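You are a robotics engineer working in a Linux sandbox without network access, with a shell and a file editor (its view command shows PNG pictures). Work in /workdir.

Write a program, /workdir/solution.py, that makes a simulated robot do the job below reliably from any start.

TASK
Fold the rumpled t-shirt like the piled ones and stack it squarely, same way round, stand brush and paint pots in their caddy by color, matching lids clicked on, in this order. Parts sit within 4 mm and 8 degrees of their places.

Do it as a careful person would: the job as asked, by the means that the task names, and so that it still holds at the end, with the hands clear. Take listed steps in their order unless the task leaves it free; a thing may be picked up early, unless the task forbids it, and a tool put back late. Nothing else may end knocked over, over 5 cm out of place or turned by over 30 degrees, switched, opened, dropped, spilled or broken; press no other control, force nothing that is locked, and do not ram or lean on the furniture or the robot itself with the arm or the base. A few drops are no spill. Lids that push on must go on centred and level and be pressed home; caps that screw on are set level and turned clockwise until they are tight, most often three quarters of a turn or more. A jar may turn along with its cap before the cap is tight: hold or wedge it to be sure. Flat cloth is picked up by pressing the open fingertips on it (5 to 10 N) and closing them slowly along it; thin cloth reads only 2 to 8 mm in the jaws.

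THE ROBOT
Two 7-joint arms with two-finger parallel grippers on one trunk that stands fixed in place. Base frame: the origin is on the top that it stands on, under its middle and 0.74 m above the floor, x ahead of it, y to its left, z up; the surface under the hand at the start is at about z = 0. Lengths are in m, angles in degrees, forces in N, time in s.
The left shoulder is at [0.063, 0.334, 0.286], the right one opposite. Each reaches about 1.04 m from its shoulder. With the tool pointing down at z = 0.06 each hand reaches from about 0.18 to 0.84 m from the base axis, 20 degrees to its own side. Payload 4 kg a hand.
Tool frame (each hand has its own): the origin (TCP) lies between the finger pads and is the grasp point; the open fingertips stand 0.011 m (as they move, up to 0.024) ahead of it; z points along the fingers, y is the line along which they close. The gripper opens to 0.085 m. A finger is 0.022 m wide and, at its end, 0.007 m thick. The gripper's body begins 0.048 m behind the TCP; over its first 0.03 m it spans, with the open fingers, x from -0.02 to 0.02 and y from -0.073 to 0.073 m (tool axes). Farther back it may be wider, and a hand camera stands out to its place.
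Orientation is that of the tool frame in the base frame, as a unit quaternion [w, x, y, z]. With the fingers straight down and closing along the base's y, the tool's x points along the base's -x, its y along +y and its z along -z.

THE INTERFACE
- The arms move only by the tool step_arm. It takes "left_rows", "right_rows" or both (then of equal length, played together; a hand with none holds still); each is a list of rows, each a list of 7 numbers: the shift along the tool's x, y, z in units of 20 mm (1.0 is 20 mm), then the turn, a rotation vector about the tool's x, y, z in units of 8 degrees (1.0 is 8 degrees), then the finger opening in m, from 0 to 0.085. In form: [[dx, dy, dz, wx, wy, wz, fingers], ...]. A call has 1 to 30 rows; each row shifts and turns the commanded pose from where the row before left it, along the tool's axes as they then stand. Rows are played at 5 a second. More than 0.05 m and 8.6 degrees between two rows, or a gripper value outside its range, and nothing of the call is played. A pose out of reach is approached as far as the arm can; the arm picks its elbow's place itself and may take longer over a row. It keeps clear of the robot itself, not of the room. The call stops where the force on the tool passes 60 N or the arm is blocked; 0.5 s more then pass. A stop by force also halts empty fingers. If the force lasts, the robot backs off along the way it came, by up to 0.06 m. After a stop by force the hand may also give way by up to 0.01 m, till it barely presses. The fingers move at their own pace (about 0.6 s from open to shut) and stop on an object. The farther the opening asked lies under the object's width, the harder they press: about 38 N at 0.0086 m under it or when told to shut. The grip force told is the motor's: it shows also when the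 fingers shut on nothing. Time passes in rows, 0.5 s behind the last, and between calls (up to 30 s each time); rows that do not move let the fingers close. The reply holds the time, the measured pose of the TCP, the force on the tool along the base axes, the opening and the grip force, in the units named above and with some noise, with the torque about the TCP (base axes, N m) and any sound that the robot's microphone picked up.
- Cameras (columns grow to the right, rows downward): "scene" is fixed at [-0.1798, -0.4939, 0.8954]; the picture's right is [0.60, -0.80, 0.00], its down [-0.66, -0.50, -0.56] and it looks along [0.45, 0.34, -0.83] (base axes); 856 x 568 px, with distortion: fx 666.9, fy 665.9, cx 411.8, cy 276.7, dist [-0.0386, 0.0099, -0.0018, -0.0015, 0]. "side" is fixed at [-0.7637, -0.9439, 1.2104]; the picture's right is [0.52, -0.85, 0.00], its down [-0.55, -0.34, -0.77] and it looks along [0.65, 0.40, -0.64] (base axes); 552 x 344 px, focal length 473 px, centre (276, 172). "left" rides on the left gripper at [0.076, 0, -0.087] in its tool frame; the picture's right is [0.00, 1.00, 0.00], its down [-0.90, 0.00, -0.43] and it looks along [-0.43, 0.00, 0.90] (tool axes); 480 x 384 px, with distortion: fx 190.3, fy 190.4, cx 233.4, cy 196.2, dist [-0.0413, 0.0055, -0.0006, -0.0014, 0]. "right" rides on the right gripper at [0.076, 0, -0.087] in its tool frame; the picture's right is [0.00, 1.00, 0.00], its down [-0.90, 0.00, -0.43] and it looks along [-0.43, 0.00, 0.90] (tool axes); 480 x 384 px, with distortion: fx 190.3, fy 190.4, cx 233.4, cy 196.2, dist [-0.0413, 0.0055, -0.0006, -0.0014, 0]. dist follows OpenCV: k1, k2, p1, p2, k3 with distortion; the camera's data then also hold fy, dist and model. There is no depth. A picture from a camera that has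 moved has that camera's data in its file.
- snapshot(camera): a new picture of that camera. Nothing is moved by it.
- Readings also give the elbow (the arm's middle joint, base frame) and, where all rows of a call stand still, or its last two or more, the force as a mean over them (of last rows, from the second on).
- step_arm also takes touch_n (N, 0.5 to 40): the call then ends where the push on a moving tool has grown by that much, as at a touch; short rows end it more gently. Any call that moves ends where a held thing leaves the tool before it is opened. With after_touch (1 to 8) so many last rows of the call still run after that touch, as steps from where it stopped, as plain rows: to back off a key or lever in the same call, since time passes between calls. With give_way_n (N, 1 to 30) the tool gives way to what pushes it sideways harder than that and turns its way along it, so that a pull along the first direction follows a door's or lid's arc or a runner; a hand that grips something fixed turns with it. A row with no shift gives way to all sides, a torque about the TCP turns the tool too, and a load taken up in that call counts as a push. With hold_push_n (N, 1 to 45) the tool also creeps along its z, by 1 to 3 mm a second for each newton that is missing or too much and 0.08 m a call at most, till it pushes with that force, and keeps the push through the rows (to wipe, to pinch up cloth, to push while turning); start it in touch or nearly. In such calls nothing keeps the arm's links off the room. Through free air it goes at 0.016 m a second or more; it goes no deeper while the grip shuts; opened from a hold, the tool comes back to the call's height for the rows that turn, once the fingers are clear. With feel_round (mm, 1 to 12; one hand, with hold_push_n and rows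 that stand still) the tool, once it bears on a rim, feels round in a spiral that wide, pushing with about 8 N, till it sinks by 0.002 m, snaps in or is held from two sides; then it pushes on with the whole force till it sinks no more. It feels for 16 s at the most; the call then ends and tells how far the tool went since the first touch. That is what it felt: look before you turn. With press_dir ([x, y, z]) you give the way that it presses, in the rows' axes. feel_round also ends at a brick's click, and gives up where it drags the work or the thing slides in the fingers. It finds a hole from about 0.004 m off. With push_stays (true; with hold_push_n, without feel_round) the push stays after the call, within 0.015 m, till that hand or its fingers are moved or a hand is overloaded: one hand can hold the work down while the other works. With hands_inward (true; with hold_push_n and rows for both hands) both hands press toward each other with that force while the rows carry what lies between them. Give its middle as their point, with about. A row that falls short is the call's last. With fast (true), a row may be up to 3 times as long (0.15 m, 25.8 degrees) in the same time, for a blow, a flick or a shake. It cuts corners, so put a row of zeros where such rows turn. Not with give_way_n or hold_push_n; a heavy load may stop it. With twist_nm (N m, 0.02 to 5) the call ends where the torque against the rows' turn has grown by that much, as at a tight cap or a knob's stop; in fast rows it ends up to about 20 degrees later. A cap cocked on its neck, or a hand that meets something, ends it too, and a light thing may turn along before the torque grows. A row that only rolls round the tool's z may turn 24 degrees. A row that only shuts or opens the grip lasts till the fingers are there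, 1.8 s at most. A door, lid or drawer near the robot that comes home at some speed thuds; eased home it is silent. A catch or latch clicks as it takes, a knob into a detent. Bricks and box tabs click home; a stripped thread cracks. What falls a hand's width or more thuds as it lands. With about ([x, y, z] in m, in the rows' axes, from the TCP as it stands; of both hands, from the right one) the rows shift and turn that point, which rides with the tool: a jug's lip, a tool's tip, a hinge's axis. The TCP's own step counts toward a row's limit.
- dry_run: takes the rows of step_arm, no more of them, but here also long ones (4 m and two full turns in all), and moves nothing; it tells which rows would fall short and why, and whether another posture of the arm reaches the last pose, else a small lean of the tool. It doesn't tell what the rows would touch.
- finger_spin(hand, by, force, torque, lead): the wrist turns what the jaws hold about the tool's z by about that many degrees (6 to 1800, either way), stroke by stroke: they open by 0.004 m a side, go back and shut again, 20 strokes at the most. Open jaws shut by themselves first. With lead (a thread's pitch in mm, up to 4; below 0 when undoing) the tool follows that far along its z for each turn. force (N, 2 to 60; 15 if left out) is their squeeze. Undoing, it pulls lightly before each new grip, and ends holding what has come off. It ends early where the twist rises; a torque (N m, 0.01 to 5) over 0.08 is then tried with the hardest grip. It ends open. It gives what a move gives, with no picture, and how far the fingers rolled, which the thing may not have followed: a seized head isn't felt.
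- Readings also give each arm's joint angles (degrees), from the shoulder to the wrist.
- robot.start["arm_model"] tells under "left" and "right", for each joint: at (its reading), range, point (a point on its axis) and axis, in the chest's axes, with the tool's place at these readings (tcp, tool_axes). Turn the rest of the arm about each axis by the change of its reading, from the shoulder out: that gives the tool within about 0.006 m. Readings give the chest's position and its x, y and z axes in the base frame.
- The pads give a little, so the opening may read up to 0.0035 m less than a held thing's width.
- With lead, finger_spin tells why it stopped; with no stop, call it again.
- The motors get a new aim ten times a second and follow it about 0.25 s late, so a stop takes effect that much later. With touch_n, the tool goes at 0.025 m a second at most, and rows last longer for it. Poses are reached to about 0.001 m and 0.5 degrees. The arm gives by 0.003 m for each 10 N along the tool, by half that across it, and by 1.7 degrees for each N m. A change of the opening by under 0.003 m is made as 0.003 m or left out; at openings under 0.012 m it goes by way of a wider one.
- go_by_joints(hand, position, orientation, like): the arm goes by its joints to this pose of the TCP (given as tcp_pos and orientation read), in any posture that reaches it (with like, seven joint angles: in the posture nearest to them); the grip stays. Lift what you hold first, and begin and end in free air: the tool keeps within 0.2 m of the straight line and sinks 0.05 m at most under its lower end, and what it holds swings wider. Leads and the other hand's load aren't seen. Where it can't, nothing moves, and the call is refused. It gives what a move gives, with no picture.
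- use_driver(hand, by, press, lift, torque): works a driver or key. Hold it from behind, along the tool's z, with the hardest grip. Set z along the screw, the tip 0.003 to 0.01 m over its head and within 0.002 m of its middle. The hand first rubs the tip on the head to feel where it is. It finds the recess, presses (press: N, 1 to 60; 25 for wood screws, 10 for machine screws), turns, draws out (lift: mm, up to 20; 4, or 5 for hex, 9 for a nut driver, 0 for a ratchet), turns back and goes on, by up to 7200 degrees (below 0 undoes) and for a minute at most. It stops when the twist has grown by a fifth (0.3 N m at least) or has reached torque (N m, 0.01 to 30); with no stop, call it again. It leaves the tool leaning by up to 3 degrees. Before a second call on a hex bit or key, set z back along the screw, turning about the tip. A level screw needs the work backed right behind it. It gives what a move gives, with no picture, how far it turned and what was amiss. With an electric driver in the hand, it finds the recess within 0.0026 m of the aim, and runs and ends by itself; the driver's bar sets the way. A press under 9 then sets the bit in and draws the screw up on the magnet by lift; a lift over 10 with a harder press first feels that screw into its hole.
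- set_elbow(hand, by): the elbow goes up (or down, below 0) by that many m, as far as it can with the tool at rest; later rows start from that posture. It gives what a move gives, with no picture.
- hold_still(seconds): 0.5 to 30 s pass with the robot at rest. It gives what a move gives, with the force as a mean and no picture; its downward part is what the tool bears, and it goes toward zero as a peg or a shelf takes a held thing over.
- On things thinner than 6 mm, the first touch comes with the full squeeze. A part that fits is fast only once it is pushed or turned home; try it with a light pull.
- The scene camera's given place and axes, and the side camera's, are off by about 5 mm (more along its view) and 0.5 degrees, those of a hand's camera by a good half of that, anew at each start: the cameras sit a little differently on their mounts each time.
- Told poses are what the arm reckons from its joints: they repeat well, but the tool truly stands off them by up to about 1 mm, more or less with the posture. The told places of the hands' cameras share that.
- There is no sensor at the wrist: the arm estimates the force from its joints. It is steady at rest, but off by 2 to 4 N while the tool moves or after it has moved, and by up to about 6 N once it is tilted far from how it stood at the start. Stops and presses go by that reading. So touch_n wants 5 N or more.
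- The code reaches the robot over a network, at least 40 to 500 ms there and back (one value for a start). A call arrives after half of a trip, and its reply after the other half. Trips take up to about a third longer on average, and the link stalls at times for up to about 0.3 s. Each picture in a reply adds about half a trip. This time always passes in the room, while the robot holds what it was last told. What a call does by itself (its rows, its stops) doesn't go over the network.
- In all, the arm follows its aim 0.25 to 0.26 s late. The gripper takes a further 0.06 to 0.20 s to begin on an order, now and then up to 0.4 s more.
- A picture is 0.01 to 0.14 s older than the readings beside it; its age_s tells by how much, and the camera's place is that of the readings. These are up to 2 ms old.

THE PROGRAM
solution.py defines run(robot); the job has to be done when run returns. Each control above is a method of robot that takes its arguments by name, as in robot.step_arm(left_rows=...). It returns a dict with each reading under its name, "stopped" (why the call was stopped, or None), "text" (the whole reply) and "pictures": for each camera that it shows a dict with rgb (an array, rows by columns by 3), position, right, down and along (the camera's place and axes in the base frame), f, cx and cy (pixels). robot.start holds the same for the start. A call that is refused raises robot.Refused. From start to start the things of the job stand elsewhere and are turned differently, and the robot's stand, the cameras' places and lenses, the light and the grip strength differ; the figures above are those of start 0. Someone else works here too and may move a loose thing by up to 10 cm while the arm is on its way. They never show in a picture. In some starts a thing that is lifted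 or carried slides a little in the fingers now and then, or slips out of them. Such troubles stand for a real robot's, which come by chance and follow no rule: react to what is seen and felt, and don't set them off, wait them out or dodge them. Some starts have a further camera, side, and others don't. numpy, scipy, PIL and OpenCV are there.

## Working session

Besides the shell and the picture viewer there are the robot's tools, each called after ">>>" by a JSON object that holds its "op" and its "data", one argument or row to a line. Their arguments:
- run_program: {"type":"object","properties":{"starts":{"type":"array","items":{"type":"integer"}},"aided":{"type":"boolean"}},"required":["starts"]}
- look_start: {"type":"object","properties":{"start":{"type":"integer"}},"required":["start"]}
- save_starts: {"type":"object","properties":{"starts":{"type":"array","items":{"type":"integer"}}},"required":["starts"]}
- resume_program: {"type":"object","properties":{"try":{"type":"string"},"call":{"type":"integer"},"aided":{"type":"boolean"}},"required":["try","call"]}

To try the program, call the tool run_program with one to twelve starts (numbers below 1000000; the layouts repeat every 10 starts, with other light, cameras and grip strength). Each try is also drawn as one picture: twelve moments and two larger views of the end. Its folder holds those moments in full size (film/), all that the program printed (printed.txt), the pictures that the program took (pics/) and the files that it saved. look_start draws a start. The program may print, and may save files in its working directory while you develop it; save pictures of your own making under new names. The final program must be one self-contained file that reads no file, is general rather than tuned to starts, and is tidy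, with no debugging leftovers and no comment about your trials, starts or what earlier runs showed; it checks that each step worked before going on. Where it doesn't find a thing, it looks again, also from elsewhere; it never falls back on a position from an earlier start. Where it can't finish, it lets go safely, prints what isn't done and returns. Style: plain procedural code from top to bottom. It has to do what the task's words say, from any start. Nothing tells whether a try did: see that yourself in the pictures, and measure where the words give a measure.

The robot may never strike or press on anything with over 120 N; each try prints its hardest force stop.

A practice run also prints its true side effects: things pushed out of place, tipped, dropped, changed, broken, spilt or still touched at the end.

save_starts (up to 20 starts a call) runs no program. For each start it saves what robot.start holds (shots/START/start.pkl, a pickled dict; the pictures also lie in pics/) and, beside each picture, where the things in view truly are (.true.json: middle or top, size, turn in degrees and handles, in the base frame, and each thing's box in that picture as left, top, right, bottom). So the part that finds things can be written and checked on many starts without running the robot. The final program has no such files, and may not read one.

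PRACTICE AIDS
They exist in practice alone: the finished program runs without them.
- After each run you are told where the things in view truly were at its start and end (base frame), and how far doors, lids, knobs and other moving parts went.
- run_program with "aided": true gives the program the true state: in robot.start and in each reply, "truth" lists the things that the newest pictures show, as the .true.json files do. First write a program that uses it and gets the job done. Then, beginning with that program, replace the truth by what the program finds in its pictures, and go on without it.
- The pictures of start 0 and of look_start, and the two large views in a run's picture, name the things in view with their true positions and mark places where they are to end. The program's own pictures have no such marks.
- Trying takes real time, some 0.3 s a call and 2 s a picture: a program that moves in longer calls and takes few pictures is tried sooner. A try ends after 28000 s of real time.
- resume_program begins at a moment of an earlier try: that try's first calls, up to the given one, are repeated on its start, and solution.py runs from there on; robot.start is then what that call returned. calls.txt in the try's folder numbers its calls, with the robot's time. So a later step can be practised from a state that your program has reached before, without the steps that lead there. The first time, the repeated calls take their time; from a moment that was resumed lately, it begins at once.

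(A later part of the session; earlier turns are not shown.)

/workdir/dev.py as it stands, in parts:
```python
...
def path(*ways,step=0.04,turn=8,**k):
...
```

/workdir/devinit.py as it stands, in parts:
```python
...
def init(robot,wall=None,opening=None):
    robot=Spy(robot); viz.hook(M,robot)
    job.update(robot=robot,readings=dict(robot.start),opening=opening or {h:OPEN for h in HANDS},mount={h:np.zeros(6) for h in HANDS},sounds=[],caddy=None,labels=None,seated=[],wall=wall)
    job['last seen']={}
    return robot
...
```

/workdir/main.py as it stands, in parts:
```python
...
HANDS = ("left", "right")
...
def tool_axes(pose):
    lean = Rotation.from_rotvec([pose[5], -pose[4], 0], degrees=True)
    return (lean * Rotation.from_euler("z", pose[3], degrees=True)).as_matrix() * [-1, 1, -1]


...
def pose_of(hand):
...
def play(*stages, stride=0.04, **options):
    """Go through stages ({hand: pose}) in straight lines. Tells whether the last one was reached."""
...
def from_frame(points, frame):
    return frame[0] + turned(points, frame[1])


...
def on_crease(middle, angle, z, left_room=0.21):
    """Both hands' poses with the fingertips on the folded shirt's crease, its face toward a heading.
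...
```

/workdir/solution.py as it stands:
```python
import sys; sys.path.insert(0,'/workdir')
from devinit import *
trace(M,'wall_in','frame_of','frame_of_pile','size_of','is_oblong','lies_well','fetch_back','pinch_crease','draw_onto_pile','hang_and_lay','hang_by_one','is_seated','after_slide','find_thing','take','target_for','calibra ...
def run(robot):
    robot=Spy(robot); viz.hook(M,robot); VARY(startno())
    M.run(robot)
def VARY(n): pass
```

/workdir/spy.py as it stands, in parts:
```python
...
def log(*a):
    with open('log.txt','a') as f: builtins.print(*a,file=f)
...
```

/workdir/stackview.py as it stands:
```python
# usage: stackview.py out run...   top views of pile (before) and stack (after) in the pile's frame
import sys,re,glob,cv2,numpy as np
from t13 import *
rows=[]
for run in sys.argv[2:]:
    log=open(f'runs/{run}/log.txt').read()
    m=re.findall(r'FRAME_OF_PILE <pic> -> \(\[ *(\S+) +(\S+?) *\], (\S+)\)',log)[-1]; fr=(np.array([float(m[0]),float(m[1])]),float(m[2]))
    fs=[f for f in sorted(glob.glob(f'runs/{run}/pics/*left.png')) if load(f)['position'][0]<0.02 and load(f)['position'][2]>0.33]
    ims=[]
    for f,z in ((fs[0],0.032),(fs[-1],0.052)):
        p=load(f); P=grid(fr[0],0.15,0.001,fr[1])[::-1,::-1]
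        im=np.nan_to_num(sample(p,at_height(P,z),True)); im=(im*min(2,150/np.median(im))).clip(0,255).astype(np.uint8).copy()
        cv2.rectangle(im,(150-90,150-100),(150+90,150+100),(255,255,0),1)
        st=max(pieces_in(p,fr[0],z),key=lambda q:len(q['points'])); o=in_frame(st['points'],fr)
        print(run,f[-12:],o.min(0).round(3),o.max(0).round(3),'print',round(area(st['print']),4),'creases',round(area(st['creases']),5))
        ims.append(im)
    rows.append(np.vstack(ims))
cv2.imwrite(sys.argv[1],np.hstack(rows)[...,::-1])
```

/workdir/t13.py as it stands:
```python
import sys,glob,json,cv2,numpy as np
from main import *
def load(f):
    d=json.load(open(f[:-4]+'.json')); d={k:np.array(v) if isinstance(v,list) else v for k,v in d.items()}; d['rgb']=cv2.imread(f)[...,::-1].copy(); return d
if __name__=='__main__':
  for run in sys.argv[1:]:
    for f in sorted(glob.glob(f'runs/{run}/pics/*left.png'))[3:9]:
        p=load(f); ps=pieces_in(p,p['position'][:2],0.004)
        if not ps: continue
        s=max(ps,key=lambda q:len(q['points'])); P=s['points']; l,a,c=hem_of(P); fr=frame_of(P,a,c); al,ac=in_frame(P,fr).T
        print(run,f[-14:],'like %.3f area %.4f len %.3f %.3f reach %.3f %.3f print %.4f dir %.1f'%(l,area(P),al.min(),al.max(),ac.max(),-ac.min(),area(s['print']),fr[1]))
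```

```bash
cd /workdir; python stackview.py v/a.png 039_start9{1,2,3,4,5} ; python stackview.py v/b.png 039_start9{6,7,9}; for s in 90 98; do echo == $s; tail -12 runs/039_start$s/log.txt | cut -c1-330; done; grep -c . runs/039*/log.txt; for s in runs/039*; do tail -1 $s/log.txt | cut -c1-30; done
```

```text
039_start91 064_left.png [-0.091 -0.083] [0.098 0.092] print 0.0032 creases 0.00036
039_start91 305_left.png [-0.112 -0.113] [0.085 0.09 ] print 0.0032 creases 0.00026
039_start92 072_left.png [-0.093 -0.083] [0.09  0.087] print 0.0034 creases 1e-05
039_start92 100_left.png [-0.104 -0.079] [0.094 0.099] print 0.0032 creases 0.00014
039_start93 061_left.png [-0.088 -0.081] [0.096 0.094] print 0.003 creases 0.00031
039_start93 090_left.png [-0.107 -0.088] [0.095 0.092] print 0.0032 creases 0.00021
039_start94 061_left.png [-0.093 -0.083] [0.091 0.092] print 0.0034 creases 7e-05
039_start94 090_left.png [-0.105 -0.082] [0.095 0.1  ] print 0.0035 creases 0.00011
039_start95 063_left.png [-0.092 -0.082] [0.088 0.087] print 0.0033 creases 3e-05
039_start95 092_left.png [-0.103 -0.078] [0.088 0.096] print 0.003 creases 9e-05
039_start96 063_left.png [-0.093 -0.084] [0.092 0.091] print 0.0032 creases 0.00012
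039_start96 088_left.png [-0.106 -0.086] [0.101 0.092] print 0.0035 creases 0.00016
039_start97 065_left.png [-0.095 -0.084] [0.092 0.092] print 0.0032 creases 0.00017
039_start97 089_left.png [-0.107 -0.081] [0.094 0.105] print 0.0033 creases 0.00023
039_start99 066_left.png [-0.092 -0.083] [0.089 0.089] print 0.0034 creases 0.00011
039_start99 093_left.png [-0.106 -0.081] [0.086 0.101] print 0.0032 creases 0.00022
== 90
FRAME_OF_PILE <pic> -> ([-0.1096  0.1763], 65.3231)
SIZE_OF <pic> ([ 0.4483 -0.0324], -133.9191) -> [0.19   0.1739]
#56 t=179.1 rt=2179  l[-0.1184, 0.3136, 0.2757] F[-0.5, 0.9, 0.0] o=0.0077/28.7 q3=-61 ev=0.33 r[-0.0027, 0.2541, 0.2738] F[-0.6, -0.3, 0.4] o=0.0065/31.8 q3=-44 ev=-0.01  
#57 t=180.4 rt=2193  l[-0.1184, 0.3132, 0.2307] F[-0.5, 1.2, 0.6] o=0.0077/28.7 q3=-66 ev=0.32 r[-0.0023, 0.2534, 0.2404] F[-0.8, -0.5, -0.5] o=0.0065/32.1 q3=-41 ev=-0.00  ['right SHORT: row 3 (row 3: the arm would meet the other arm; short by 0.012 m and 0.0 degrees)']
#58 t=181.3 rt=2199  l[-0.1194, 0.3134, 0.2307] F[-0.3, 1.4, 0.3] o=0.0077/28.4 q3=-66 ev=0.32 r[-0.0023, 0.2536, 0.2404] F[-1.0, -0.4, -0.5] o=0.0065/32.0 q3=-41 ev=-0.00  ['right SHORT: row 1 (row 1: the arm would meet the other arm; short by 0.011 m and 0.0 degrees)']
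#59 t=184.3 rt=2317 {'touch_n': 6} l[-0.1182, 0.3128, 0.1831] F[1.8, -1.5, 3.3] o=0.0077/28.7 q3=-80 ev=0.31 STOP stopped in row 12 (left hand): touch ['left SHORT: row 11 (row 11: the arm would meet the other arm; short by 0.004 m and 0.0 degrees)']
#60 t=185.8 rt=2379  l[-0.1181, 0.3132, 0.1835] F[0.2, 0.4, 0.5] o=0.0276/0.0 q3=-80 ev=0.31  
#61 t=187.2 rt=2408  l[-0.1185, 0.3137, 0.1985] F[0.1, 2.5, -0.8] o=0.0853/0.1 q3=-77 ev=0.32  
#62 t=188.0 rt=2428 {'touch_n': 6} r[-0.0043, 0.254, 0.2366] F[-0.4, -0.3, -1.5] o=0.0065/31.7 q3=-41 ev=0.00  ['right SHORT: row 1 (row 1: the arm would meet the other arm; short by 0.003 m and 0.0 degrees)']
#63 t=188.9 rt=2450 {'touch_n': 6} r[-0.0043, 0.2541, 0.2366] F[-0.4, -0.4, -1.4] o=0.0065/32.0 q3=-41 ev=0.00  ['right SHORT: row 1 (row 1: the arm would meet the other arm; short by 0.005 m and 0.0 degrees)']
#64 t=190.1 rt=2481  r[-0.0043, 0.254, 0.2366] F[0.0, -0.3, -0.9] o=0.0264/0.1 q3=-41 ev=0.00  
#65 t=196.0 rt=2515  r[-0.0136, 0.2407, 0.2211] F[-11.1, -22.1, -18.4] o=0.0797/0.0 q3=-40 ev=-0.00  ['the left upper arm leant on something, up to 27 N']
== 98
#52 t=156.8 rt=1573  l[0.3992, 0.0048, 0.0325] F[-0.5, -2.3, 12.4] o=0.0068/25.8 q3=-10 ev=0.32 r[0.4965, -0.0795, 0.0319] F[-1.2, -1.3, 12.2] o=0.008/25.4 q3=-46 ev=0.04  
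PINCH {'left': array([0.402 , 0.0045]), 'right': array([ 0.4907, -0.0765])} ({'left': np.float64(-36.40417048818935), 'right': np.float64(317.5958295118106)}, 0.04, {'left': array([10.3377, -9.441 ]), 'right': array([-10.3377,   9.441 ])}) True
#53 t=160.4 rt=1686  l[0.3054, -0.095, 0.2686] F[0.5, -1.1, 1.6] o=0.0068/25.9 q3=-29 ev=0.29 r[0.399, -0.1845, 0.2708] F[0.4, -1.4, -0.6] o=0.0068/25.9 q3=-66 ev=-0.15  
PINCH_CREASE ([ 0.452  -0.0337], -134.3704) <pic> -> True
FRAME_OF_PILE <pic> -> ([-0.1022  0.1763], 59.0362)
SIZE_OF <pic> ([ 0.452  -0.0337], -134.3704) -> [0.1939 0.1787]
#54 t=166.9 rt=1846  l[-0.098, 0.3116, 0.2764] F[2.2, 0.8, -1.0] o=0.0064/26.0 q3=-69 ev=0.33 r[0.0144, 0.2418, 0.2753] F[0.0, -0.8, 1.4] o=0.0068/25.9 q3=-46 ev=-0.00  
#55 t=171.5 rt=1993  l[-0.1931, 0.1523, 0.0785] F[-0.7, -2.9, 3.5] o=0.0064/25.6 q3=-101 ev=0.15 r[-0.0795, 0.0897, 0.0789] F[2.4, 0.1, 5.4] o=0.0068/25.9 q3=-46 ev=0.08  
#56 t=174.6 rt=2096  l[-0.2071, 0.133, 0.146] F[-1.1, -3.0, 0.1] o=0.0356/0.0 q3=-94 ev=0.17 r[-0.0927, 0.0698, 0.1442] F[0.3, -1.0, -0.5] o=0.0348/0.0 q3=-52 ev=0.06  
#57 t=177.7 rt=2101  l[-0.0986, 0.3102, 0.2308] F[0.0, -0.6, -2.0] o=0.0356/0.1 q3=-76 ev=0.31 r[0.0081, 0.2375, 0.2255] F[0.7, -2.5, 1.9] o=0.0348/0.1 q3=-43 ev=0.01  ['right SHORT: row 9 (row 9: the arm would meet the other arm; short by 0.007 m and 2.0 degrees)']
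#58 t=179.2 rt=2104  l[-0.0986, 0.3102, 0.2308] F[0.2, -0.6, -1.9] o=0.0848/0.0 q3=-76 ev=0.31  
#59 t=185.0 rt=2110  r[0.0022, 0.2295, 0.2171] F[-5.7, -12.0, -7.9] o=0.0812/0.0 q3=-43 ev=0.01  ['the left upper arm leant on something, up to 15 N']
runs/039_start90/log.txt:97
runs/039_start91/log.txt:535
runs/039_start92/log.txt:264
runs/039_start93/log.txt:256
runs/039_start94/log.txt:256
runs/039_start95/log.txt:258
runs/039_start96/log.txt:254
runs/039_start97/log.txt:253
runs/039_start98/log.txt:91
runs/039_start99/log.txt:260
#65 t=196.0 rt=2515  r[-0.0136
#379 t=915.4 rt=4715  r[0.3811
#194 t=391.8 rt=2419  r[0.3429
#186 t=367.9 rt=2592  r[0.4129
#186 t=419.4 rt=2849  r[0.4153
#188 t=359.5 rt=2542  r[0.4198
#185 t=377.4 rt=2613  r[0.4493
#184 t=398.0 rt=2483  r[0.3435
#59 t=185.0 rt=2110  r[0.0022,
#190 t=351.8 rt=2522  r[0.3443
```

View /workdir/v/a.png

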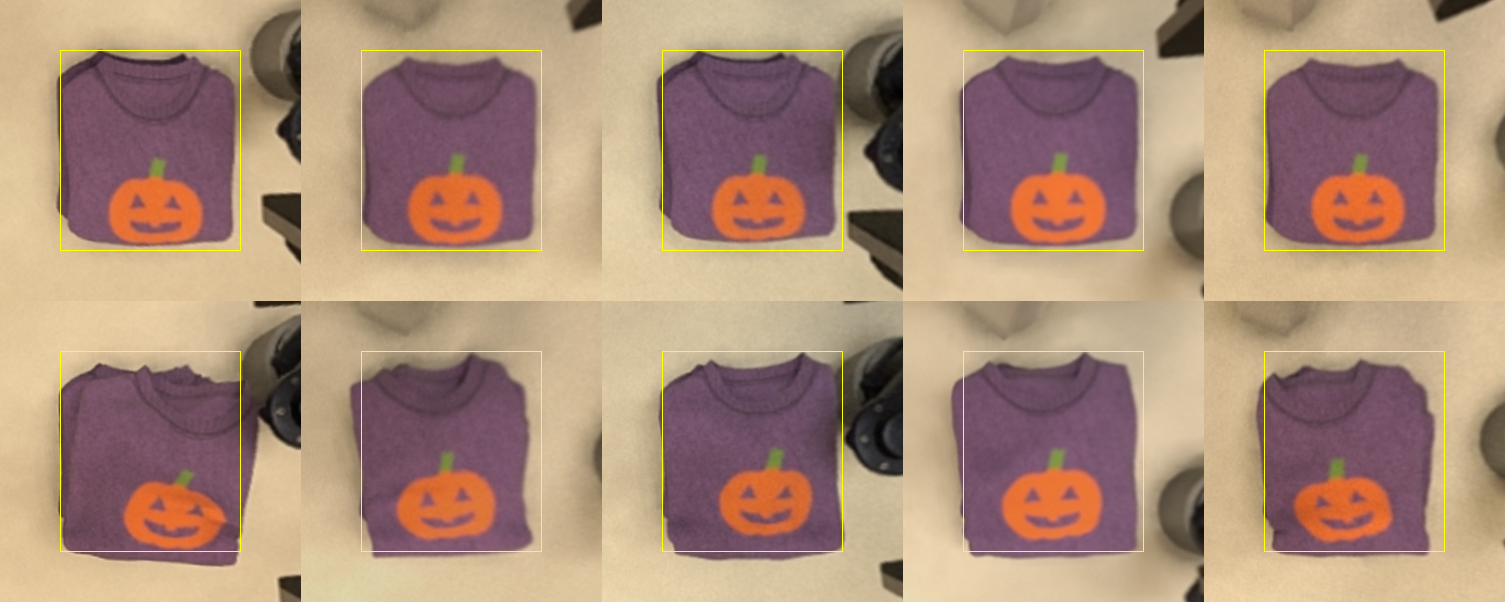

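View /workdir/v/b.png

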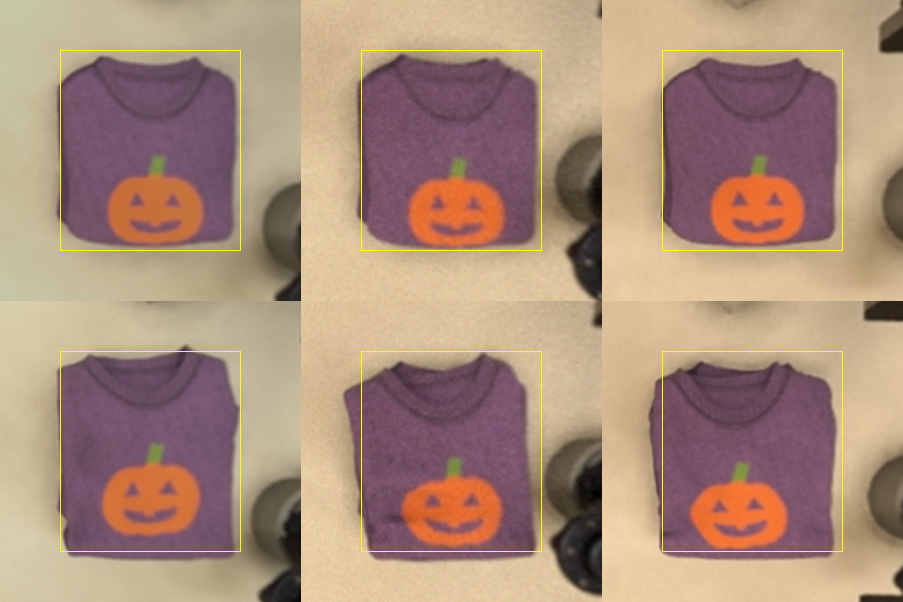

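```bash
cd /workdir; grep -nE "^(MAP|HANG|PINCH_CREASE|DRAW|LIES|FETCH|IS_OBLONG|REFUSED)|leant|STOP|SHORT" runs/039_start91/log.txt | grep -v "'by': 0.2" | sed -E 's/<pic>//g; s/\(\[[^]]*\], \[[^]]*\]\)//' | cut -c1-210 | head -150 | awk -F: '{ $1=""; print }' | grep -vE "^ MAP" | cut -c1-200 | head -90; cat seq.py
```

```text
 HANG_AND_LAY  False -> True
 HANG_AND_LAY  True -> True
 IS_OBLONG  ([ 0.4236 -0.0691], -133.9584) (0.3850, 0.1760) (0.0300, 0.0220) -> True
 IS_OBLONG  ([ 0.4236 -0.0691], -133.9584) (0.3850, 0.1760) (0.0300, 0.0220) -> False
 IS_OBLONG  ([ 0.4236 -0.0691], -133.9584) (0.3850, 0.1760) (0.0300, 0.0220) -> False
 IS_OBLONG  ([ 0.4236 -0.0691], -133.9584) [0.197 0.176] 0.0220 -> True
 PINCH_CREASE ([ 0.4236 -0.0691], -133.9584)  -> True
 DRAW_ONTO_PILE ([-0.1885  0.0671], 41.1859) 0.1922 -> True
 LIES_WELL  -> False
 HANG_BY_ONE [-0.1885  0.0671] 0.0400 -> True
 FETCH_BACK  -> None
 #100 t=269.0 rt=2679 {'touch_n'  5.5} l[0.2738, 0.0667, 0.4197] F[2.4, -2.3, 0.1] o=0.0031/28.3 q3=23 ev=0.27 r[0.5373, -0.2029, 0.419] F[-1.8, 3.3, 0.2] o=0.0025/28.2 q3=-5 ev=-0.04 STOP stopped in 
 #101 t=270.8 rt=2702 {'touch_n'  5.5} l[0.2651, 0.0764, 0.4208] F[4.6, -4.9, 0.4] o=0.0031/28.0 q3=22 ev=0.28 r[0.5428, -0.2091, 0.4205] F[-4.0, 2.0, 1.2] o=0.0025/27.5 q3=-5 ev=-0.03 STOP stopped in
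 HANG_AND_LAY  False -> True
 #109 t=293.8 rt=2786 {'touch_n'  5.5} l[0.2764, 0.0648, 0.4195] F[2.7, -3.5, 0.0] o=0.0036/27.9 q3=32 ev=0.27 r[0.5321, -0.1988, 0.4194] F[-0.9, 0.9, 0.0] o=0.0025/27.8 q3=-4 ev=-0.04 STOP stopped in
 #110 t=295.1 rt=2789 {'touch_n'  5.5} l[0.2739, 0.0678, 0.4203] F[3.6, -3.7, 0.0] o=0.0036/27.7 q3=32 ev=0.27 r[0.535, -0.2016, 0.4188] F[-2.5, 1.9, 1.0] o=0.0025/27.9 q3=-4 ev=-0.04 STOP stopped in 
 HANG_AND_LAY  True -> True
 #118 t=320.7 rt=2871 {'touch_n'  5.5} l[0.3301, 0.0088, 0.4178] F[1.9, -2.0, -0.5] o=0.0031/3.1 q3=29 ev=0.23 r[0.4804, -0.1427, 0.4168] F[-1.1, 0.9, -0.4] o=0.0025/28.1 q3=-11 ev=-0.06 STOP stopped 
 #119 t=322.0 rt=2876 {'touch_n'  5.5} l[0.3264, 0.0136, 0.418] F[0.7, -1.4, -1.2] o=0.0031/3.4 q3=28 ev=0.24 r[0.4841, -0.1472, 0.4168] F[-1.3, 0.8, -0.3] o=0.0025/27.8 q3=-10 ev=-0.06 STOP stopped i
 HANG_AND_LAY  False -> True
 #127 t=348.4 rt=2973 {'touch_n'  5.5} l[0.3153, 0.0233, 0.4166] F[1.4, -0.6, 0.0] o=0.0039/27.2 q3=32 ev=0.24 r[0.4934, -0.1598, 0.4172] F[0.1, -0.1, 0.4] o=0.0025/4.5 q3=-6 ev=-0.05 STOP stopped in 
 #128 t=350.0 rt=2980 {'touch_n'  5.5} l[0.3063, 0.033, 0.4174] F[2.9, -2.1, 0.2] o=0.0039/27.4 q3=31 ev=0.24 r[0.5027, -0.1676, 0.417] F[-1.8, 0.3, 0.4] o=0.0025/3.6 q3=-6 ev=-0.05 STOP stopped in ro
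 HANG_AND_LAY  True -> True
 HANG_AND_LAY  True -> True
 #143 t=402.5 rt=3218 {'touch_n'  5.5} l[0.2779, 0.0616, 0.4186] F[2.7, -3.3, 0.2] o=0.0036/5.1 q3=20 ev=0.27 r[0.5304, -0.1963, 0.4179] F[-3.2, 0.8, -0.1] o=0.0025/27.8 q3=23 ev=-0.01 STOP stopped in
 #144 t=403.8 rt=3223 {'touch_n'  5.5} l[0.2747, 0.0658, 0.4199] F[3.3, -3.9, -0.5] o=0.0036/5.2 q3=20 ev=0.27 r[0.5325, -0.1998, 0.4196] F[-3.6, 2.9, 0.0] o=0.0025/27.4 q3=23 ev=-0.01 STOP stopped in
 HANG_AND_LAY  False -> True
 #152 t=432.6 rt=3336 {'touch_n'  5.5} l[0.2848, 0.0574, 0.4188] F[1.3, -2.0, -0.2] o=0.0039/6.7 q3=22 ev=0.26 r[0.5249, -0.1926, 0.4187] F[-3.0, 2.1, 0.7] o=0.0036/8.2 q3=23 ev=-0.02 STOP stopped in 
 #153 t=434.4 rt=3348 {'touch_n'  5.5} l[0.267, 0.0746, 0.4199] F[0.0, -0.5, 0.8] o=0.0/22.3 q3=20 ev=0.27 r[0.5414, -0.2105, 0.4202] F[-0.3, -0.2, -2.9] o=0.0036/7.8 q3=23 ev=-0.01 STOP stopped in ro
 HANG_AND_LAY  True -> False
 #164 t=462.6 rt=3470 {'touch_n'  5.5} l[0.2644, 0.0781, 0.4213] F[3.1, -2.9, 0.6] o=0.0031/27.2 q3=43 ev=0.27 r[0.5461, -0.2123, 0.4198] F[-2.3, 3.4, -0.4] o=0.0036/28.2 q3=18 ev=-0.01 STOP stopped i
 HANG_AND_LAY  False -> True
 HANG_AND_LAY  True -> True
 HANG_AND_LAY [[ 0.6168 -0.0469] [ 0.4104 -0.2577]] True -> True
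 HANG_AND_LAY  True -> True
 HANG_AND_LAY  False -> True
 HANG_AND_LAY  True -> True
 IS_OBLONG  ([ 0.4147 -0.0467], -141.3402) (0.3850, 0.1760) (0.0300, 0.0220) -> True
 IS_OBLONG  ([ 0.4147 -0.0467], -141.3402) (0.3850, 0.1760) (0.0300, 0.0220) -> False
 IS_OBLONG  ([ 0.4147 -0.0467], -141.3402) (0.3850, 0.1760) (0.0300, 0.0220) -> False
 IS_OBLONG  ([ 0.4147 -0.0467], -141.3402) [0.197 0.176] 0.0220 -> True
 PINCH_CREASE ([ 0.4147 -0.0467], -141.3402)  -> True
 DRAW_ONTO_PILE ([-0.1882  0.0677], 41.1859) 0.1855 -> True
 LIES_WELL  -> True
 #280 t=780.7 rt=4545 {'touch_n'  7} r[0.459, -0.4634, 0.0842] F[-1.3, -2.7, 1.9] o=0.0168/27.5 q3=-13 ev=-0.13 STOP stopped in row 13 (right hand)  touch 
 #297 t=800.2 rt=4566 {'touch_n'  7} r[0.3435, -0.3502, 0.0623] F[-2.7, -0.6, 2.1] o=0.0395/27.6 q3=-12 ev=-0.10 STOP stopped in row 11 (right hand)  touch 
 #312 t=820.5 rt=4588 {'touch_n'  7} r[0.3834, -0.3891, 0.0621] F[-0.4, -2.5, 2.3] o=0.0395/27.2 q3=-12 ev=-0.11 STOP stopped in row 11 (right hand)  touch 
 #327 t=841.4 rt=4612 {'touch_n'  7} r[0.4232, -0.4296, 0.0623] F[-2.0, -1.1, 0.0] o=0.0395/28.1 q3=-14 ev=-0.13 STOP stopped in row 11 (right hand)  touch 
 #342 t=861.4 rt=4644 {'touch_n'  7} r[0.3434, -0.3502, 0.0728] F[-1.0, -2.0, 0.1] o=0.0459/27.0 q3=-13 ev=-0.11 STOP stopped in row 6 (right hand)  touch ['heard  snap']
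 #357 t=881.7 rt=4678 {'touch_n'  7} r[0.3855, -0.3925, 0.0747] F[0.2, -1.6, 2.7] o=0.0459/27.5 q3=-16 ev=-0.14 STOP stopped in row 6 (right hand)  touch 
 #372 t=905.1 rt=4704 {'touch_n'  7} r[0.4228, -0.429, 0.0725] F[-0.3, -1.4, 0.1] o=0.0459/27.8 q3=-12 ev=-0.12 STOP stopped in row 6 (right hand)  touch ['heard  snap']
import sys,cv2,os,numpy as np,glob
# seq.py out height cols dir first last
out,H,C,d,a,b=sys.argv[1],int(sys.argv[2]),int(sys.argv[3]),sys.argv[4],int(sys.argv[5]),int(sys.argv[6]); W=int(H*400/340); r=[]
for m in range(a,b+1):
    f=f'runs/{d}/m{m:02d}.png'
    if not os.path.exists(f): break
    im=cv2.resize(cv2.imread(f),(W,H),interpolation=cv2.INTER_AREA); cv2.putText(im,f'{d.split("start")[1]}.{m}',(2,H-4),0,0.45,(0,0,255),1); r.append(im)
r+=[np.zeros((H,W,3),np.uint8)]*(-len(r)%C)
cv2.imwrite(out,np.vstack([np.hstack(r[i:i+C]) for i in range(0,len(r),C)]))
```

```bash
cd /workdir; python seq.py v/a.png 170 9 039_start91 4 36; grep -nE "leant|REFUSED" runs/039*/log.txt | cut -c1-60,150-330; grep -E "SHORT" runs/039*/log.txt | grep -v "'by': 0.2" | cut -c1-50 | sort | uniq -c | head -30
```

```text
runs/039_start90/log.txt:97:#65 t=196.0 rt=2515  r[-0.0136,  leant on something, up to 27 N']
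runs/039_start98/log.txt:91:#59 t=185.0 rt=2110  r[0.0022, 0nt on something, up to 15 N']
      1 runs/039_start90/log.txt:#57 t=180.4 rt=2193  l[-0
      1 runs/039_start90/log.txt:#58 t=181.3 rt=2199  l[-0
      1 runs/039_start90/log.txt:#59 t=184.3 rt=2317 {'tou
      1 runs/039_start90/log.txt:#62 t=188.0 rt=2428 {'tou
      1 runs/039_start90/log.txt:#63 t=188.9 rt=2450 {'tou
      1 runs/039_start98/log.txt:#57 t=177.7 rt=2101  l[-0
```

View /workdir/v/a.png

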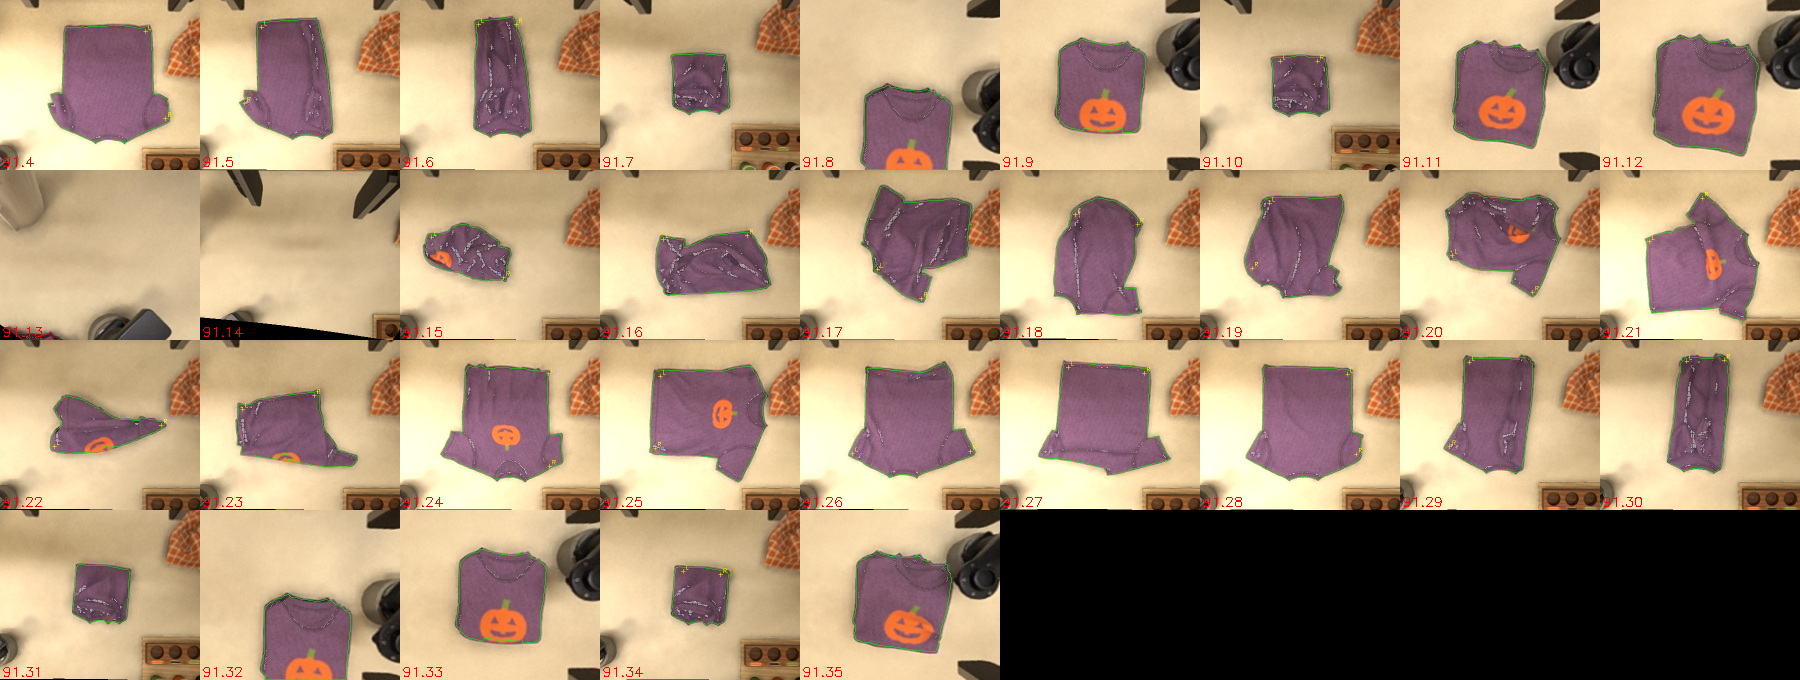

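```bash
cd /workdir; grep -h FRAME_OF_PILE runs/039*/log.txt | sort -u | cut -c23-; cat > dry1.py <<'EOF'
import sys; sys.path.insert(0,'/workdir')
from devinit import *
import re
PILES={0:(-0.1096,0.1763,65.3),1:(-0.1885,0.0671,41.2),2:(-0.095,0.209,25),3:(-0.161,0.073,42),4:(-0.065,0.189,37),5:(-0.093,0.192,21),6:(-0.098,0.175,53),7:(-0.122,0.128,54),8:(-0.1022,0.1763,59),9:(-0.098,0.186,43)}
def dry(robot,stages):
    poses={h:pose_of(h) for h in HANDS}; rows={h:[] for h in HANDS}
    for st in stages:
        for h in HANDS:
            old=poses[h]; new=np.where(np.isnan(st[h]),old,st[h]); ax=tool_axes(old)
            spin=Rotation.from_matrix(ax.T@tool_axes(new)).as_rotvec(degrees=True)
            rows[h].append(np.r_[(new-old)[:3]@ax/0.02,spin/8,new[6]].tolist()); poses[h]=new
    t=time.time(); r=robot.r.dry_run(left_rows=rows['left'],right_rows=rows['right'])
    return r,time.time()-t
def course(fr,first):
    op=lambda path:[on_crease(from_frame([a,0],fr),fr[1],z,0.28) for a,z in path]
    last,low=0.03-0.096,0.052
    return [on_crease(np.array([0.13,0.07]),45,0.25),on_crease(np.array([0.02,0.16]),(45+fr[1])/2,0.25)]+op([(first,0.25),(first,0.205),(0.085,0.19),(0.035,0.165),(-0.005,0.12),(-0.035,0.075),(last,0.065),(last,low),(last-0.032,low+0.012),(last-0.025,0.12),(-0.005,0.12),(0.035,0.165),(0.085,0.19)])+[on_crease(np.array([0.02,0.16]),(45+fr[1])/2,0.25),on_crease(np.array([0.13,0.07]),45,0.25)]
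def run(robot):
    robot=init(robot)
    st=on_crease(np.array([0.35,-0.135]),45,0.25)
    for h in HANDS: st[h][6]=0.007
    play(st)
    for k in (0,8,1):
        x,y,a=PILES[k]
        for first in (0.116,0.125,0.135):
            r,t=dry(robot,course((np.array([x,y]),a),first)); log(k,first,'%.1f'%t,{a:b for a,b in r.items() if a not in('text','pictures') and not a.startswith(('left_','right_','chest'))},r['text'][:700])
EOF
cp dry1.py solution.py
```

```text
 ([-0.0665  0.1858], 38.0888)
 ([-0.0962  0.2068], 24.7751)
 ([-0.0971  0.1675], 53.1301)
 ([-0.0971  0.1904], 21.0375)
 ([-0.1008  0.1884], 42.3574)
 ([-0.1022  0.1763], 59.0362)
 ([-0.1096  0.1763], 65.3231)
 ([-0.1211  0.1293], 54.0579)
 ([-0.1596  0.0733], 41.6335)
 ([-0.1882  0.0677], 41.1859)
 ([-0.1885  0.0671], 41.1859)
```

>>> {"op": "run_program", "data": {
  "starts": [0],
  "aided": true
}}

```text
start 0: the program ran to its end; ended at 13 s after 11 calls; force stops 0; side effects: none; picture: runs/040_start0/film.png
truly, at the start (base frame, m): purple t-shirt middle [0.14, -0.099, 0.032], its own corners (two of the hem, then the upper outer ends) [[0.094, -0.18, 0.004], [0.162, -0.13, 0.001], [0.242, -0.096, 0.003], [0.052, -0.063, 0.009]], the middle of its top edge [0.165, -0.012, 0.01], 22% lying open; orange paint pot middle [0.364, -0.435, 0.028], turned -45.0 degrees; black paint pot middle [0.415, -0.486, 0.028], turned -45.0 degrees; green paint pot middle [0.313, -0.384, 0.028], turned -45.0 degrees; stencil brush middle [0.272, -0.527, 0.042], turned -45.0 degrees; orange pot lid middle [0.37, -0.537, 0.012], turned -45.0 degrees; black pot lid middle [0.262, -0.429, 0.012], turned -45.0 degrees; green pot lid middle [0.316, -0.483, 0.012], turned -45.0 degrees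; paint caddy middle [0.428, -0.371, 0.018], turned -45.0 degrees; paint board middle [0.357, -0.442, 0.003], turned -45.0 degrees; orange napkin middle [0.737, -0.148, 0.014], its own corners [[0.801, -0.157, 0.001], [0.782, -0.065, 0.004], [0.633, -0.167, 0.001], [0.773, -0.258, 0.001]], 34% lying open
truly, at the end (base frame, m): purple t-shirt middle [0.14, -0.099, 0.032], its own corners (two of the hem, then the upper outer ends) [[0.094, -0.18, 0.004], [0.162, -0.13, 0.001], [0.242, -0.096, 0.003], [0.052, -0.063, 0.009]], the middle of its top edge [0.165, -0.012, 0.01], 22% lying open; orange paint pot middle [0.364, -0.435, 0.028], turned -45.0 degrees; black paint pot middle [0.415, -0.486, 0.028], turned -45.0 degrees; green paint pot middle [0.313, -0.384, 0.028], turned -45.0 degrees; stencil brush middle [0.272, -0.527, 0.042], turned -45.0 degrees; orange pot lid middle [0.37, -0.537, 0.012], turned -45.0 degrees; black pot lid middle [0.262, -0.429, 0.012], turned -45.0 degrees; green pot lid middle [0.316, -0.483, 0.012], turned -45.0 degrees; paint caddy middle [0.428, -0.371, 0.018], turned -45.0 degrees; paint board middle [0.357, -0.442, 0.003], turned -45.0 degrees; orange napkin middle [0.737, -0.148, 0.014], its own corners [[0.801, -0.157, 0.001], [0.782, -0.065, 0.004], [0.633, -0.167, 0.001], [0.773, -0.258, 0.001]], 34% lying open
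```

```bash
cd /workdir; cat runs/040*/log.txt | cut -c1-900
```

```text
#1 t=6.7 rt=7  l[0.3624, -0.0823, 0.2788] F[0.2, 0.6, 2.0] o=0.0073/0.0 q3=-8 ev=0.27 r[0.4009, -0.2543, 0.2784] F[1.1, -1.1, 0.4] o=0.0059/0.1 q3=0 ev=-0.13  
#2 t=9.5 rt=11  l[0.3033, -0.0884, 0.2759] F[-0.2, 0.3, 1.0] o=0.0073/0.1 q3=-11 ev=0.26 r[0.3969, -0.1815, 0.2762] F[-1.5, -1.9, 1.9] o=0.0059/0.1 q3=-13 ev=-0.11  
0 0.116 0.8 {'stopped': None, 'every row is in reach': '', 'truth': [{'name': 'purple t-shirt', 'centre': [0.14, -0.099, 0.032], 'corners': [[0.132, -0.201, 0.005], [0.248, -0.108, 0.011], [0.156, -0.008, 0.009], [0.038, -0.066, 0.008]], 'top_z': 0.115, 'own_corners': [[0.094, -0.18, 0.004], [0.162, -0.13, 0.001], [0.242, -0.096, 0.003], [0.052, -0.063, 0.009]], 'lies_open': 0.22, 'neck': [0.165, -0.012, 0.01]}, {'name': 'orange paint pot', 'centre': [0.364, -0.435, 0.028], 'size': [0.04, 0.04, 0.044], 'yaw': -45.0, 'tilt': 0, 'foot_top_z': [0.006, 0.05]}, {'name': 'black paint pot', 'centre': [0.415, -0.486, 0.028], 'size': [0.04, 0.04, 0.044], 'yaw': -45.0, 'tilt': 0, 'foot_top_z': [0.006, 0.05]}, {'name': 'green paint pot', 'centre': [0.313, -0.384, 0.028], 'size': [0.04, 0.04, 0.044], 'yaw': -45.0, 'tilt': 0, 'foot_top_z': [0.006, 0.05]}, {'name': 'stencil brush', 'centre': [0.272, -
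0 0.125 2.0 {'stopped': None, 'every row is in reach': '', 'truth': [{'name': 'purple t-shirt', 'centre': [0.14, -0.099, 0.032], 'corners': [[0.132, -0.201, 0.005], [0.248, -0.108, 0.011], [0.156, -0.008, 0.009], [0.038, -0.066, 0.008]], 'top_z': 0.115, 'own_corners': [[0.094, -0.18, 0.004], [0.162, -0.13, 0.001], [0.242, -0.096, 0.003], [0.052, -0.063, 0.009]], 'lies_open': 0.22, 'neck': [0.165, -0.012, 0.01]}, {'name': 'orange paint pot', 'centre': [0.364, -0.435, 0.028], 'size': [0.04, 0.04, 0.044], 'yaw': -45.0, 'tilt': 0, 'foot_top_z': [0.006, 0.05]}, {'name': 'black paint pot', 'centre': [0.415, -0.486, 0.028], 'size': [0.04, 0.04, 0.044], 'yaw': -45.0, 'tilt': 0, 'foot_top_z': [0.006, 0.05]}, {'name': 'green paint pot', 'centre': [0.313, -0.384, 0.028], 'size': [0.04, 0.04, 0.044], 'yaw': -45.0, 'tilt': 0, 'foot_top_z': [0.006, 0.05]}, {'name': 'stencil brush', 'centre': [0.272, -
0 0.135 1.8 {'stopped': None, 'every row is in reach': '', 'truth': [{'name': 'purple t-shirt', 'centre': [0.14, -0.099, 0.032], 'corners': [[0.132, -0.201, 0.005], [0.248, -0.108, 0.011], [0.156, -0.008, 0.009], [0.038, -0.066, 0.008]], 'top_z': 0.115, 'own_corners': [[0.094, -0.18, 0.004], [0.162, -0.13, 0.001], [0.242, -0.096, 0.003], [0.052, -0.063, 0.009]], 'lies_open': 0.22, 'neck': [0.165, -0.012, 0.01]}, {'name': 'orange paint pot', 'centre': [0.364, -0.435, 0.028], 'size': [0.04, 0.04, 0.044], 'yaw': -45.0, 'tilt': 0, 'foot_top_z': [0.006, 0.05]}, {'name': 'black paint pot', 'centre': [0.415, -0.486, 0.028], 'size': [0.04, 0.04, 0.044], 'yaw': -45.0, 'tilt': 0, 'foot_top_z': [0.006, 0.05]}, {'name': 'green paint pot', 'centre': [0.313, -0.384, 0.028], 'size': [0.04, 0.04, 0.044], 'yaw': -45.0, 'tilt': 0, 'foot_top_z': [0.006, 0.05]}, {'name': 'stencil brush', 'centre': [0.272, -
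8 0.116 0.7 {'stopped': None, 'every row is in reach': '', 'truth': [{'name': 'purple t-shirt', 'centre': [0.14, -0.099, 0.032], 'corners': [[0.132, -0.201, 0.005], [0.248, -0.108, 0.011], [0.156, -0.008, 0.009], [0.038, -0.066, 0.008]], 'top_z': 0.115, 'own_corners': [[0.094, -0.18, 0.004], [0.162, -0.13, 0.001], [0.242, -0.096, 0.003], [0.052, -0.063, 0.009]], 'lies_open': 0.22, 'neck': [0.165, -0.012, 0.01]}, {'name': 'orange paint pot', 'centre': [0.364, -0.435, 0.028], 'size': [0.04, 0.04, 0.044], 'yaw': -45.0, 'tilt': 0, 'foot_top_z': [0.006, 0.05]}, {'name': 'black paint pot', 'centre': [0.415, -0.486, 0.028], 'size': [0.04, 0.04, 0.044], 'yaw': -45.0, 'tilt': 0, 'foot_top_z': [0.006, 0.05]}, {'name': 'green paint pot', 'centre': [0.313, -0.384, 0.028], 'size': [0.04, 0.04, 0.044], 'yaw': -45.0, 'tilt': 0, 'foot_top_z': [0.006, 0.05]}, {'name': 'stencil brush', 'centre': [0.272, -
8 0.125 1.0 {'stopped': None, 'every row is in reach': '', 'truth': [{'name': 'purple t-shirt', 'centre': [0.14, -0.099, 0.032], 'corners': [[0.132, -0.201, 0.005], [0.248, -0.108, 0.011], [0.156, -0.008, 0.009], [0.038, -0.066, 0.008]], 'top_z': 0.115, 'own_corners': [[0.094, -0.18, 0.004], [0.162, -0.13, 0.001], [0.242, -0.096, 0.003], [0.052, -0.063, 0.009]], 'lies_open': 0.22, 'neck': [0.165, -0.012, 0.01]}, {'name': 'orange paint pot', 'centre': [0.364, -0.435, 0.028], 'size': [0.04, 0.04, 0.044], 'yaw': -45.0, 'tilt': 0, 'foot_top_z': [0.006, 0.05]}, {'name': 'black paint pot', 'centre': [0.415, -0.486, 0.028], 'size': [0.04, 0.04, 0.044], 'yaw': -45.0, 'tilt': 0, 'foot_top_z': [0.006, 0.05]}, {'name': 'green paint pot', 'centre': [0.313, -0.384, 0.028], 'size': [0.04, 0.04, 0.044], 'yaw': -45.0, 'tilt': 0, 'foot_top_z': [0.006, 0.05]}, {'name': 'stencil brush', 'centre': [0.272, -
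8 0.135 2.3 {'stopped': None, 'every row is in reach': '', 'truth': [{'name': 'purple t-shirt', 'centre': [0.14, -0.099, 0.032], 'corners': [[0.132, -0.201, 0.005], [0.248, -0.108, 0.011], [0.156, -0.008, 0.009], [0.038, -0.066, 0.008]], 'top_z': 0.115, 'own_corners': [[0.094, -0.18, 0.004], [0.162, -0.13, 0.001], [0.242, -0.096, 0.003], [0.052, -0.063, 0.009]], 'lies_open': 0.22, 'neck': [0.165, -0.012, 0.01]}, {'name': 'orange paint pot', 'centre': [0.364, -0.435, 0.028], 'size': [0.04, 0.04, 0.044], 'yaw': -45.0, 'tilt': 0, 'foot_top_z': [0.006, 0.05]}, {'name': 'black paint pot', 'centre': [0.415, -0.486, 0.028], 'size': [0.04, 0.04, 0.044], 'yaw': -45.0, 'tilt': 0, 'foot_top_z': [0.006, 0.05]}, {'name': 'green paint pot', 'centre': [0.313, -0.384, 0.028], 'size': [0.04, 0.04, 0.044], 'yaw': -45.0, 'tilt': 0, 'foot_top_z': [0.006, 0.05]}, {'name': 'stencil brush', 'centre': [0.272, -
1 0.116 0.9 {'stopped': None, 'every row is in reach': '', 'truth': [{'name': 'purple t-shirt', 'centre': [0.14, -0.099, 0.032], 'corners': [[0.132, -0.201, 0.005], [0.248, -0.108, 0.011], [0.156, -0.008, 0.009], [0.038, -0.066, 0.008]], 'top_z': 0.115, 'own_corners': [[0.094, -0.18, 0.004], [0.162, -0.13, 0.001], [0.242, -0.096, 0.003], [0.052, -0.063, 0.009]], 'lies_open': 0.22, 'neck': [0.165, -0.012, 0.01]}, {'name': 'orange paint pot', 'centre': [0.364, -0.435, 0.028], 'size': [0.04, 0.04, 0.044], 'yaw': -45.0, 'tilt': 0, 'foot_top_z': [0.006, 0.05]}, {'name': 'black paint pot', 'centre': [0.415, -0.486, 0.028], 'size': [0.04, 0.04, 0.044], 'yaw': -45.0, 'tilt': 0, 'foot_top_z': [0.006, 0.05]}, {'name': 'green paint pot', 'centre': [0.313, -0.384, 0.028], 'size': [0.04, 0.04, 0.044], 'yaw': -45.0, 'tilt': 0, 'foot_top_z': [0.006, 0.05]}, {'name': 'stencil brush', 'centre': [0.272, -
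1 0.125 1.6 {'stopped': None, 'every row is in reach': '', 'truth': [{'name': 'purple t-shirt', 'centre': [0.14, -0.099, 0.032], 'corners': [[0.132, -0.201, 0.005], [0.248, -0.108, 0.011], [0.156, -0.008, 0.009], [0.038, -0.066, 0.008]], 'top_z': 0.115, 'own_corners': [[0.094, -0.18, 0.004], [0.162, -0.13, 0.001], [0.242, -0.096, 0.003], [0.052, -0.063, 0.009]], 'lies_open': 0.22, 'neck': [0.165, -0.012, 0.01]}, {'name': 'orange paint pot', 'centre': [0.364, -0.435, 0.028], 'size': [0.04, 0.04, 0.044], 'yaw': -45.0, 'tilt': 0, 'foot_top_z': [0.006, 0.05]}, {'name': 'black paint pot', 'centre': [0.415, -0.486, 0.028], 'size': [0.04, 0.04, 0.044], 'yaw': -45.0, 'tilt': 0, 'foot_top_z': [0.006, 0.05]}, {'name': 'green paint pot', 'centre': [0.313, -0.384, 0.028], 'size': [0.04, 0.04, 0.044], 'yaw': -45.0, 'tilt': 0, 'foot_top_z': [0.006, 0.05]}, {'name': 'stencil brush', 'centre': [0.272, -
1 0.135 0.8 {'stopped': None, 'every row is in reach': '', 'truth': [{'name': 'purple t-shirt', 'centre': [0.14, -0.099, 0.032], 'corners': [[0.132, -0.201, 0.005], [0.248, -0.108, 0.011], [0.156, -0.008, 0.009], [0.038, -0.066, 0.008]], 'top_z': 0.115, 'own_corners': [[0.094, -0.18, 0.004], [0.162, -0.13, 0.001], [0.242, -0.096, 0.003], [0.052, -0.063, 0.009]], 'lies_open': 0.22, 'neck': [0.165, -0.012, 0.01]}, {'name': 'orange paint pot', 'centre': [0.364, -0.435, 0.028], 'size': [0.04, 0.04, 0.044], 'yaw': -45.0, 'tilt': 0, 'foot_top_z': [0.006, 0.05]}, {'name': 'black paint pot', 'centre': [0.415, -0.486, 0.028], 'size': [0.04, 0.04, 0.044], 'yaw': -45.0, 'tilt': 0, 'foot_top_z': [0.006, 0.05]}, {'name': 'green paint pot', 'centre': [0.313, -0.384, 0.028], 'size': [0.04, 0.04, 0.044], 'yaw': -45.0, 'tilt': 0, 'foot_top_z': [0.006, 0.05]}, {'name': 'stencil brush', 'centre': [0.272, -
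```

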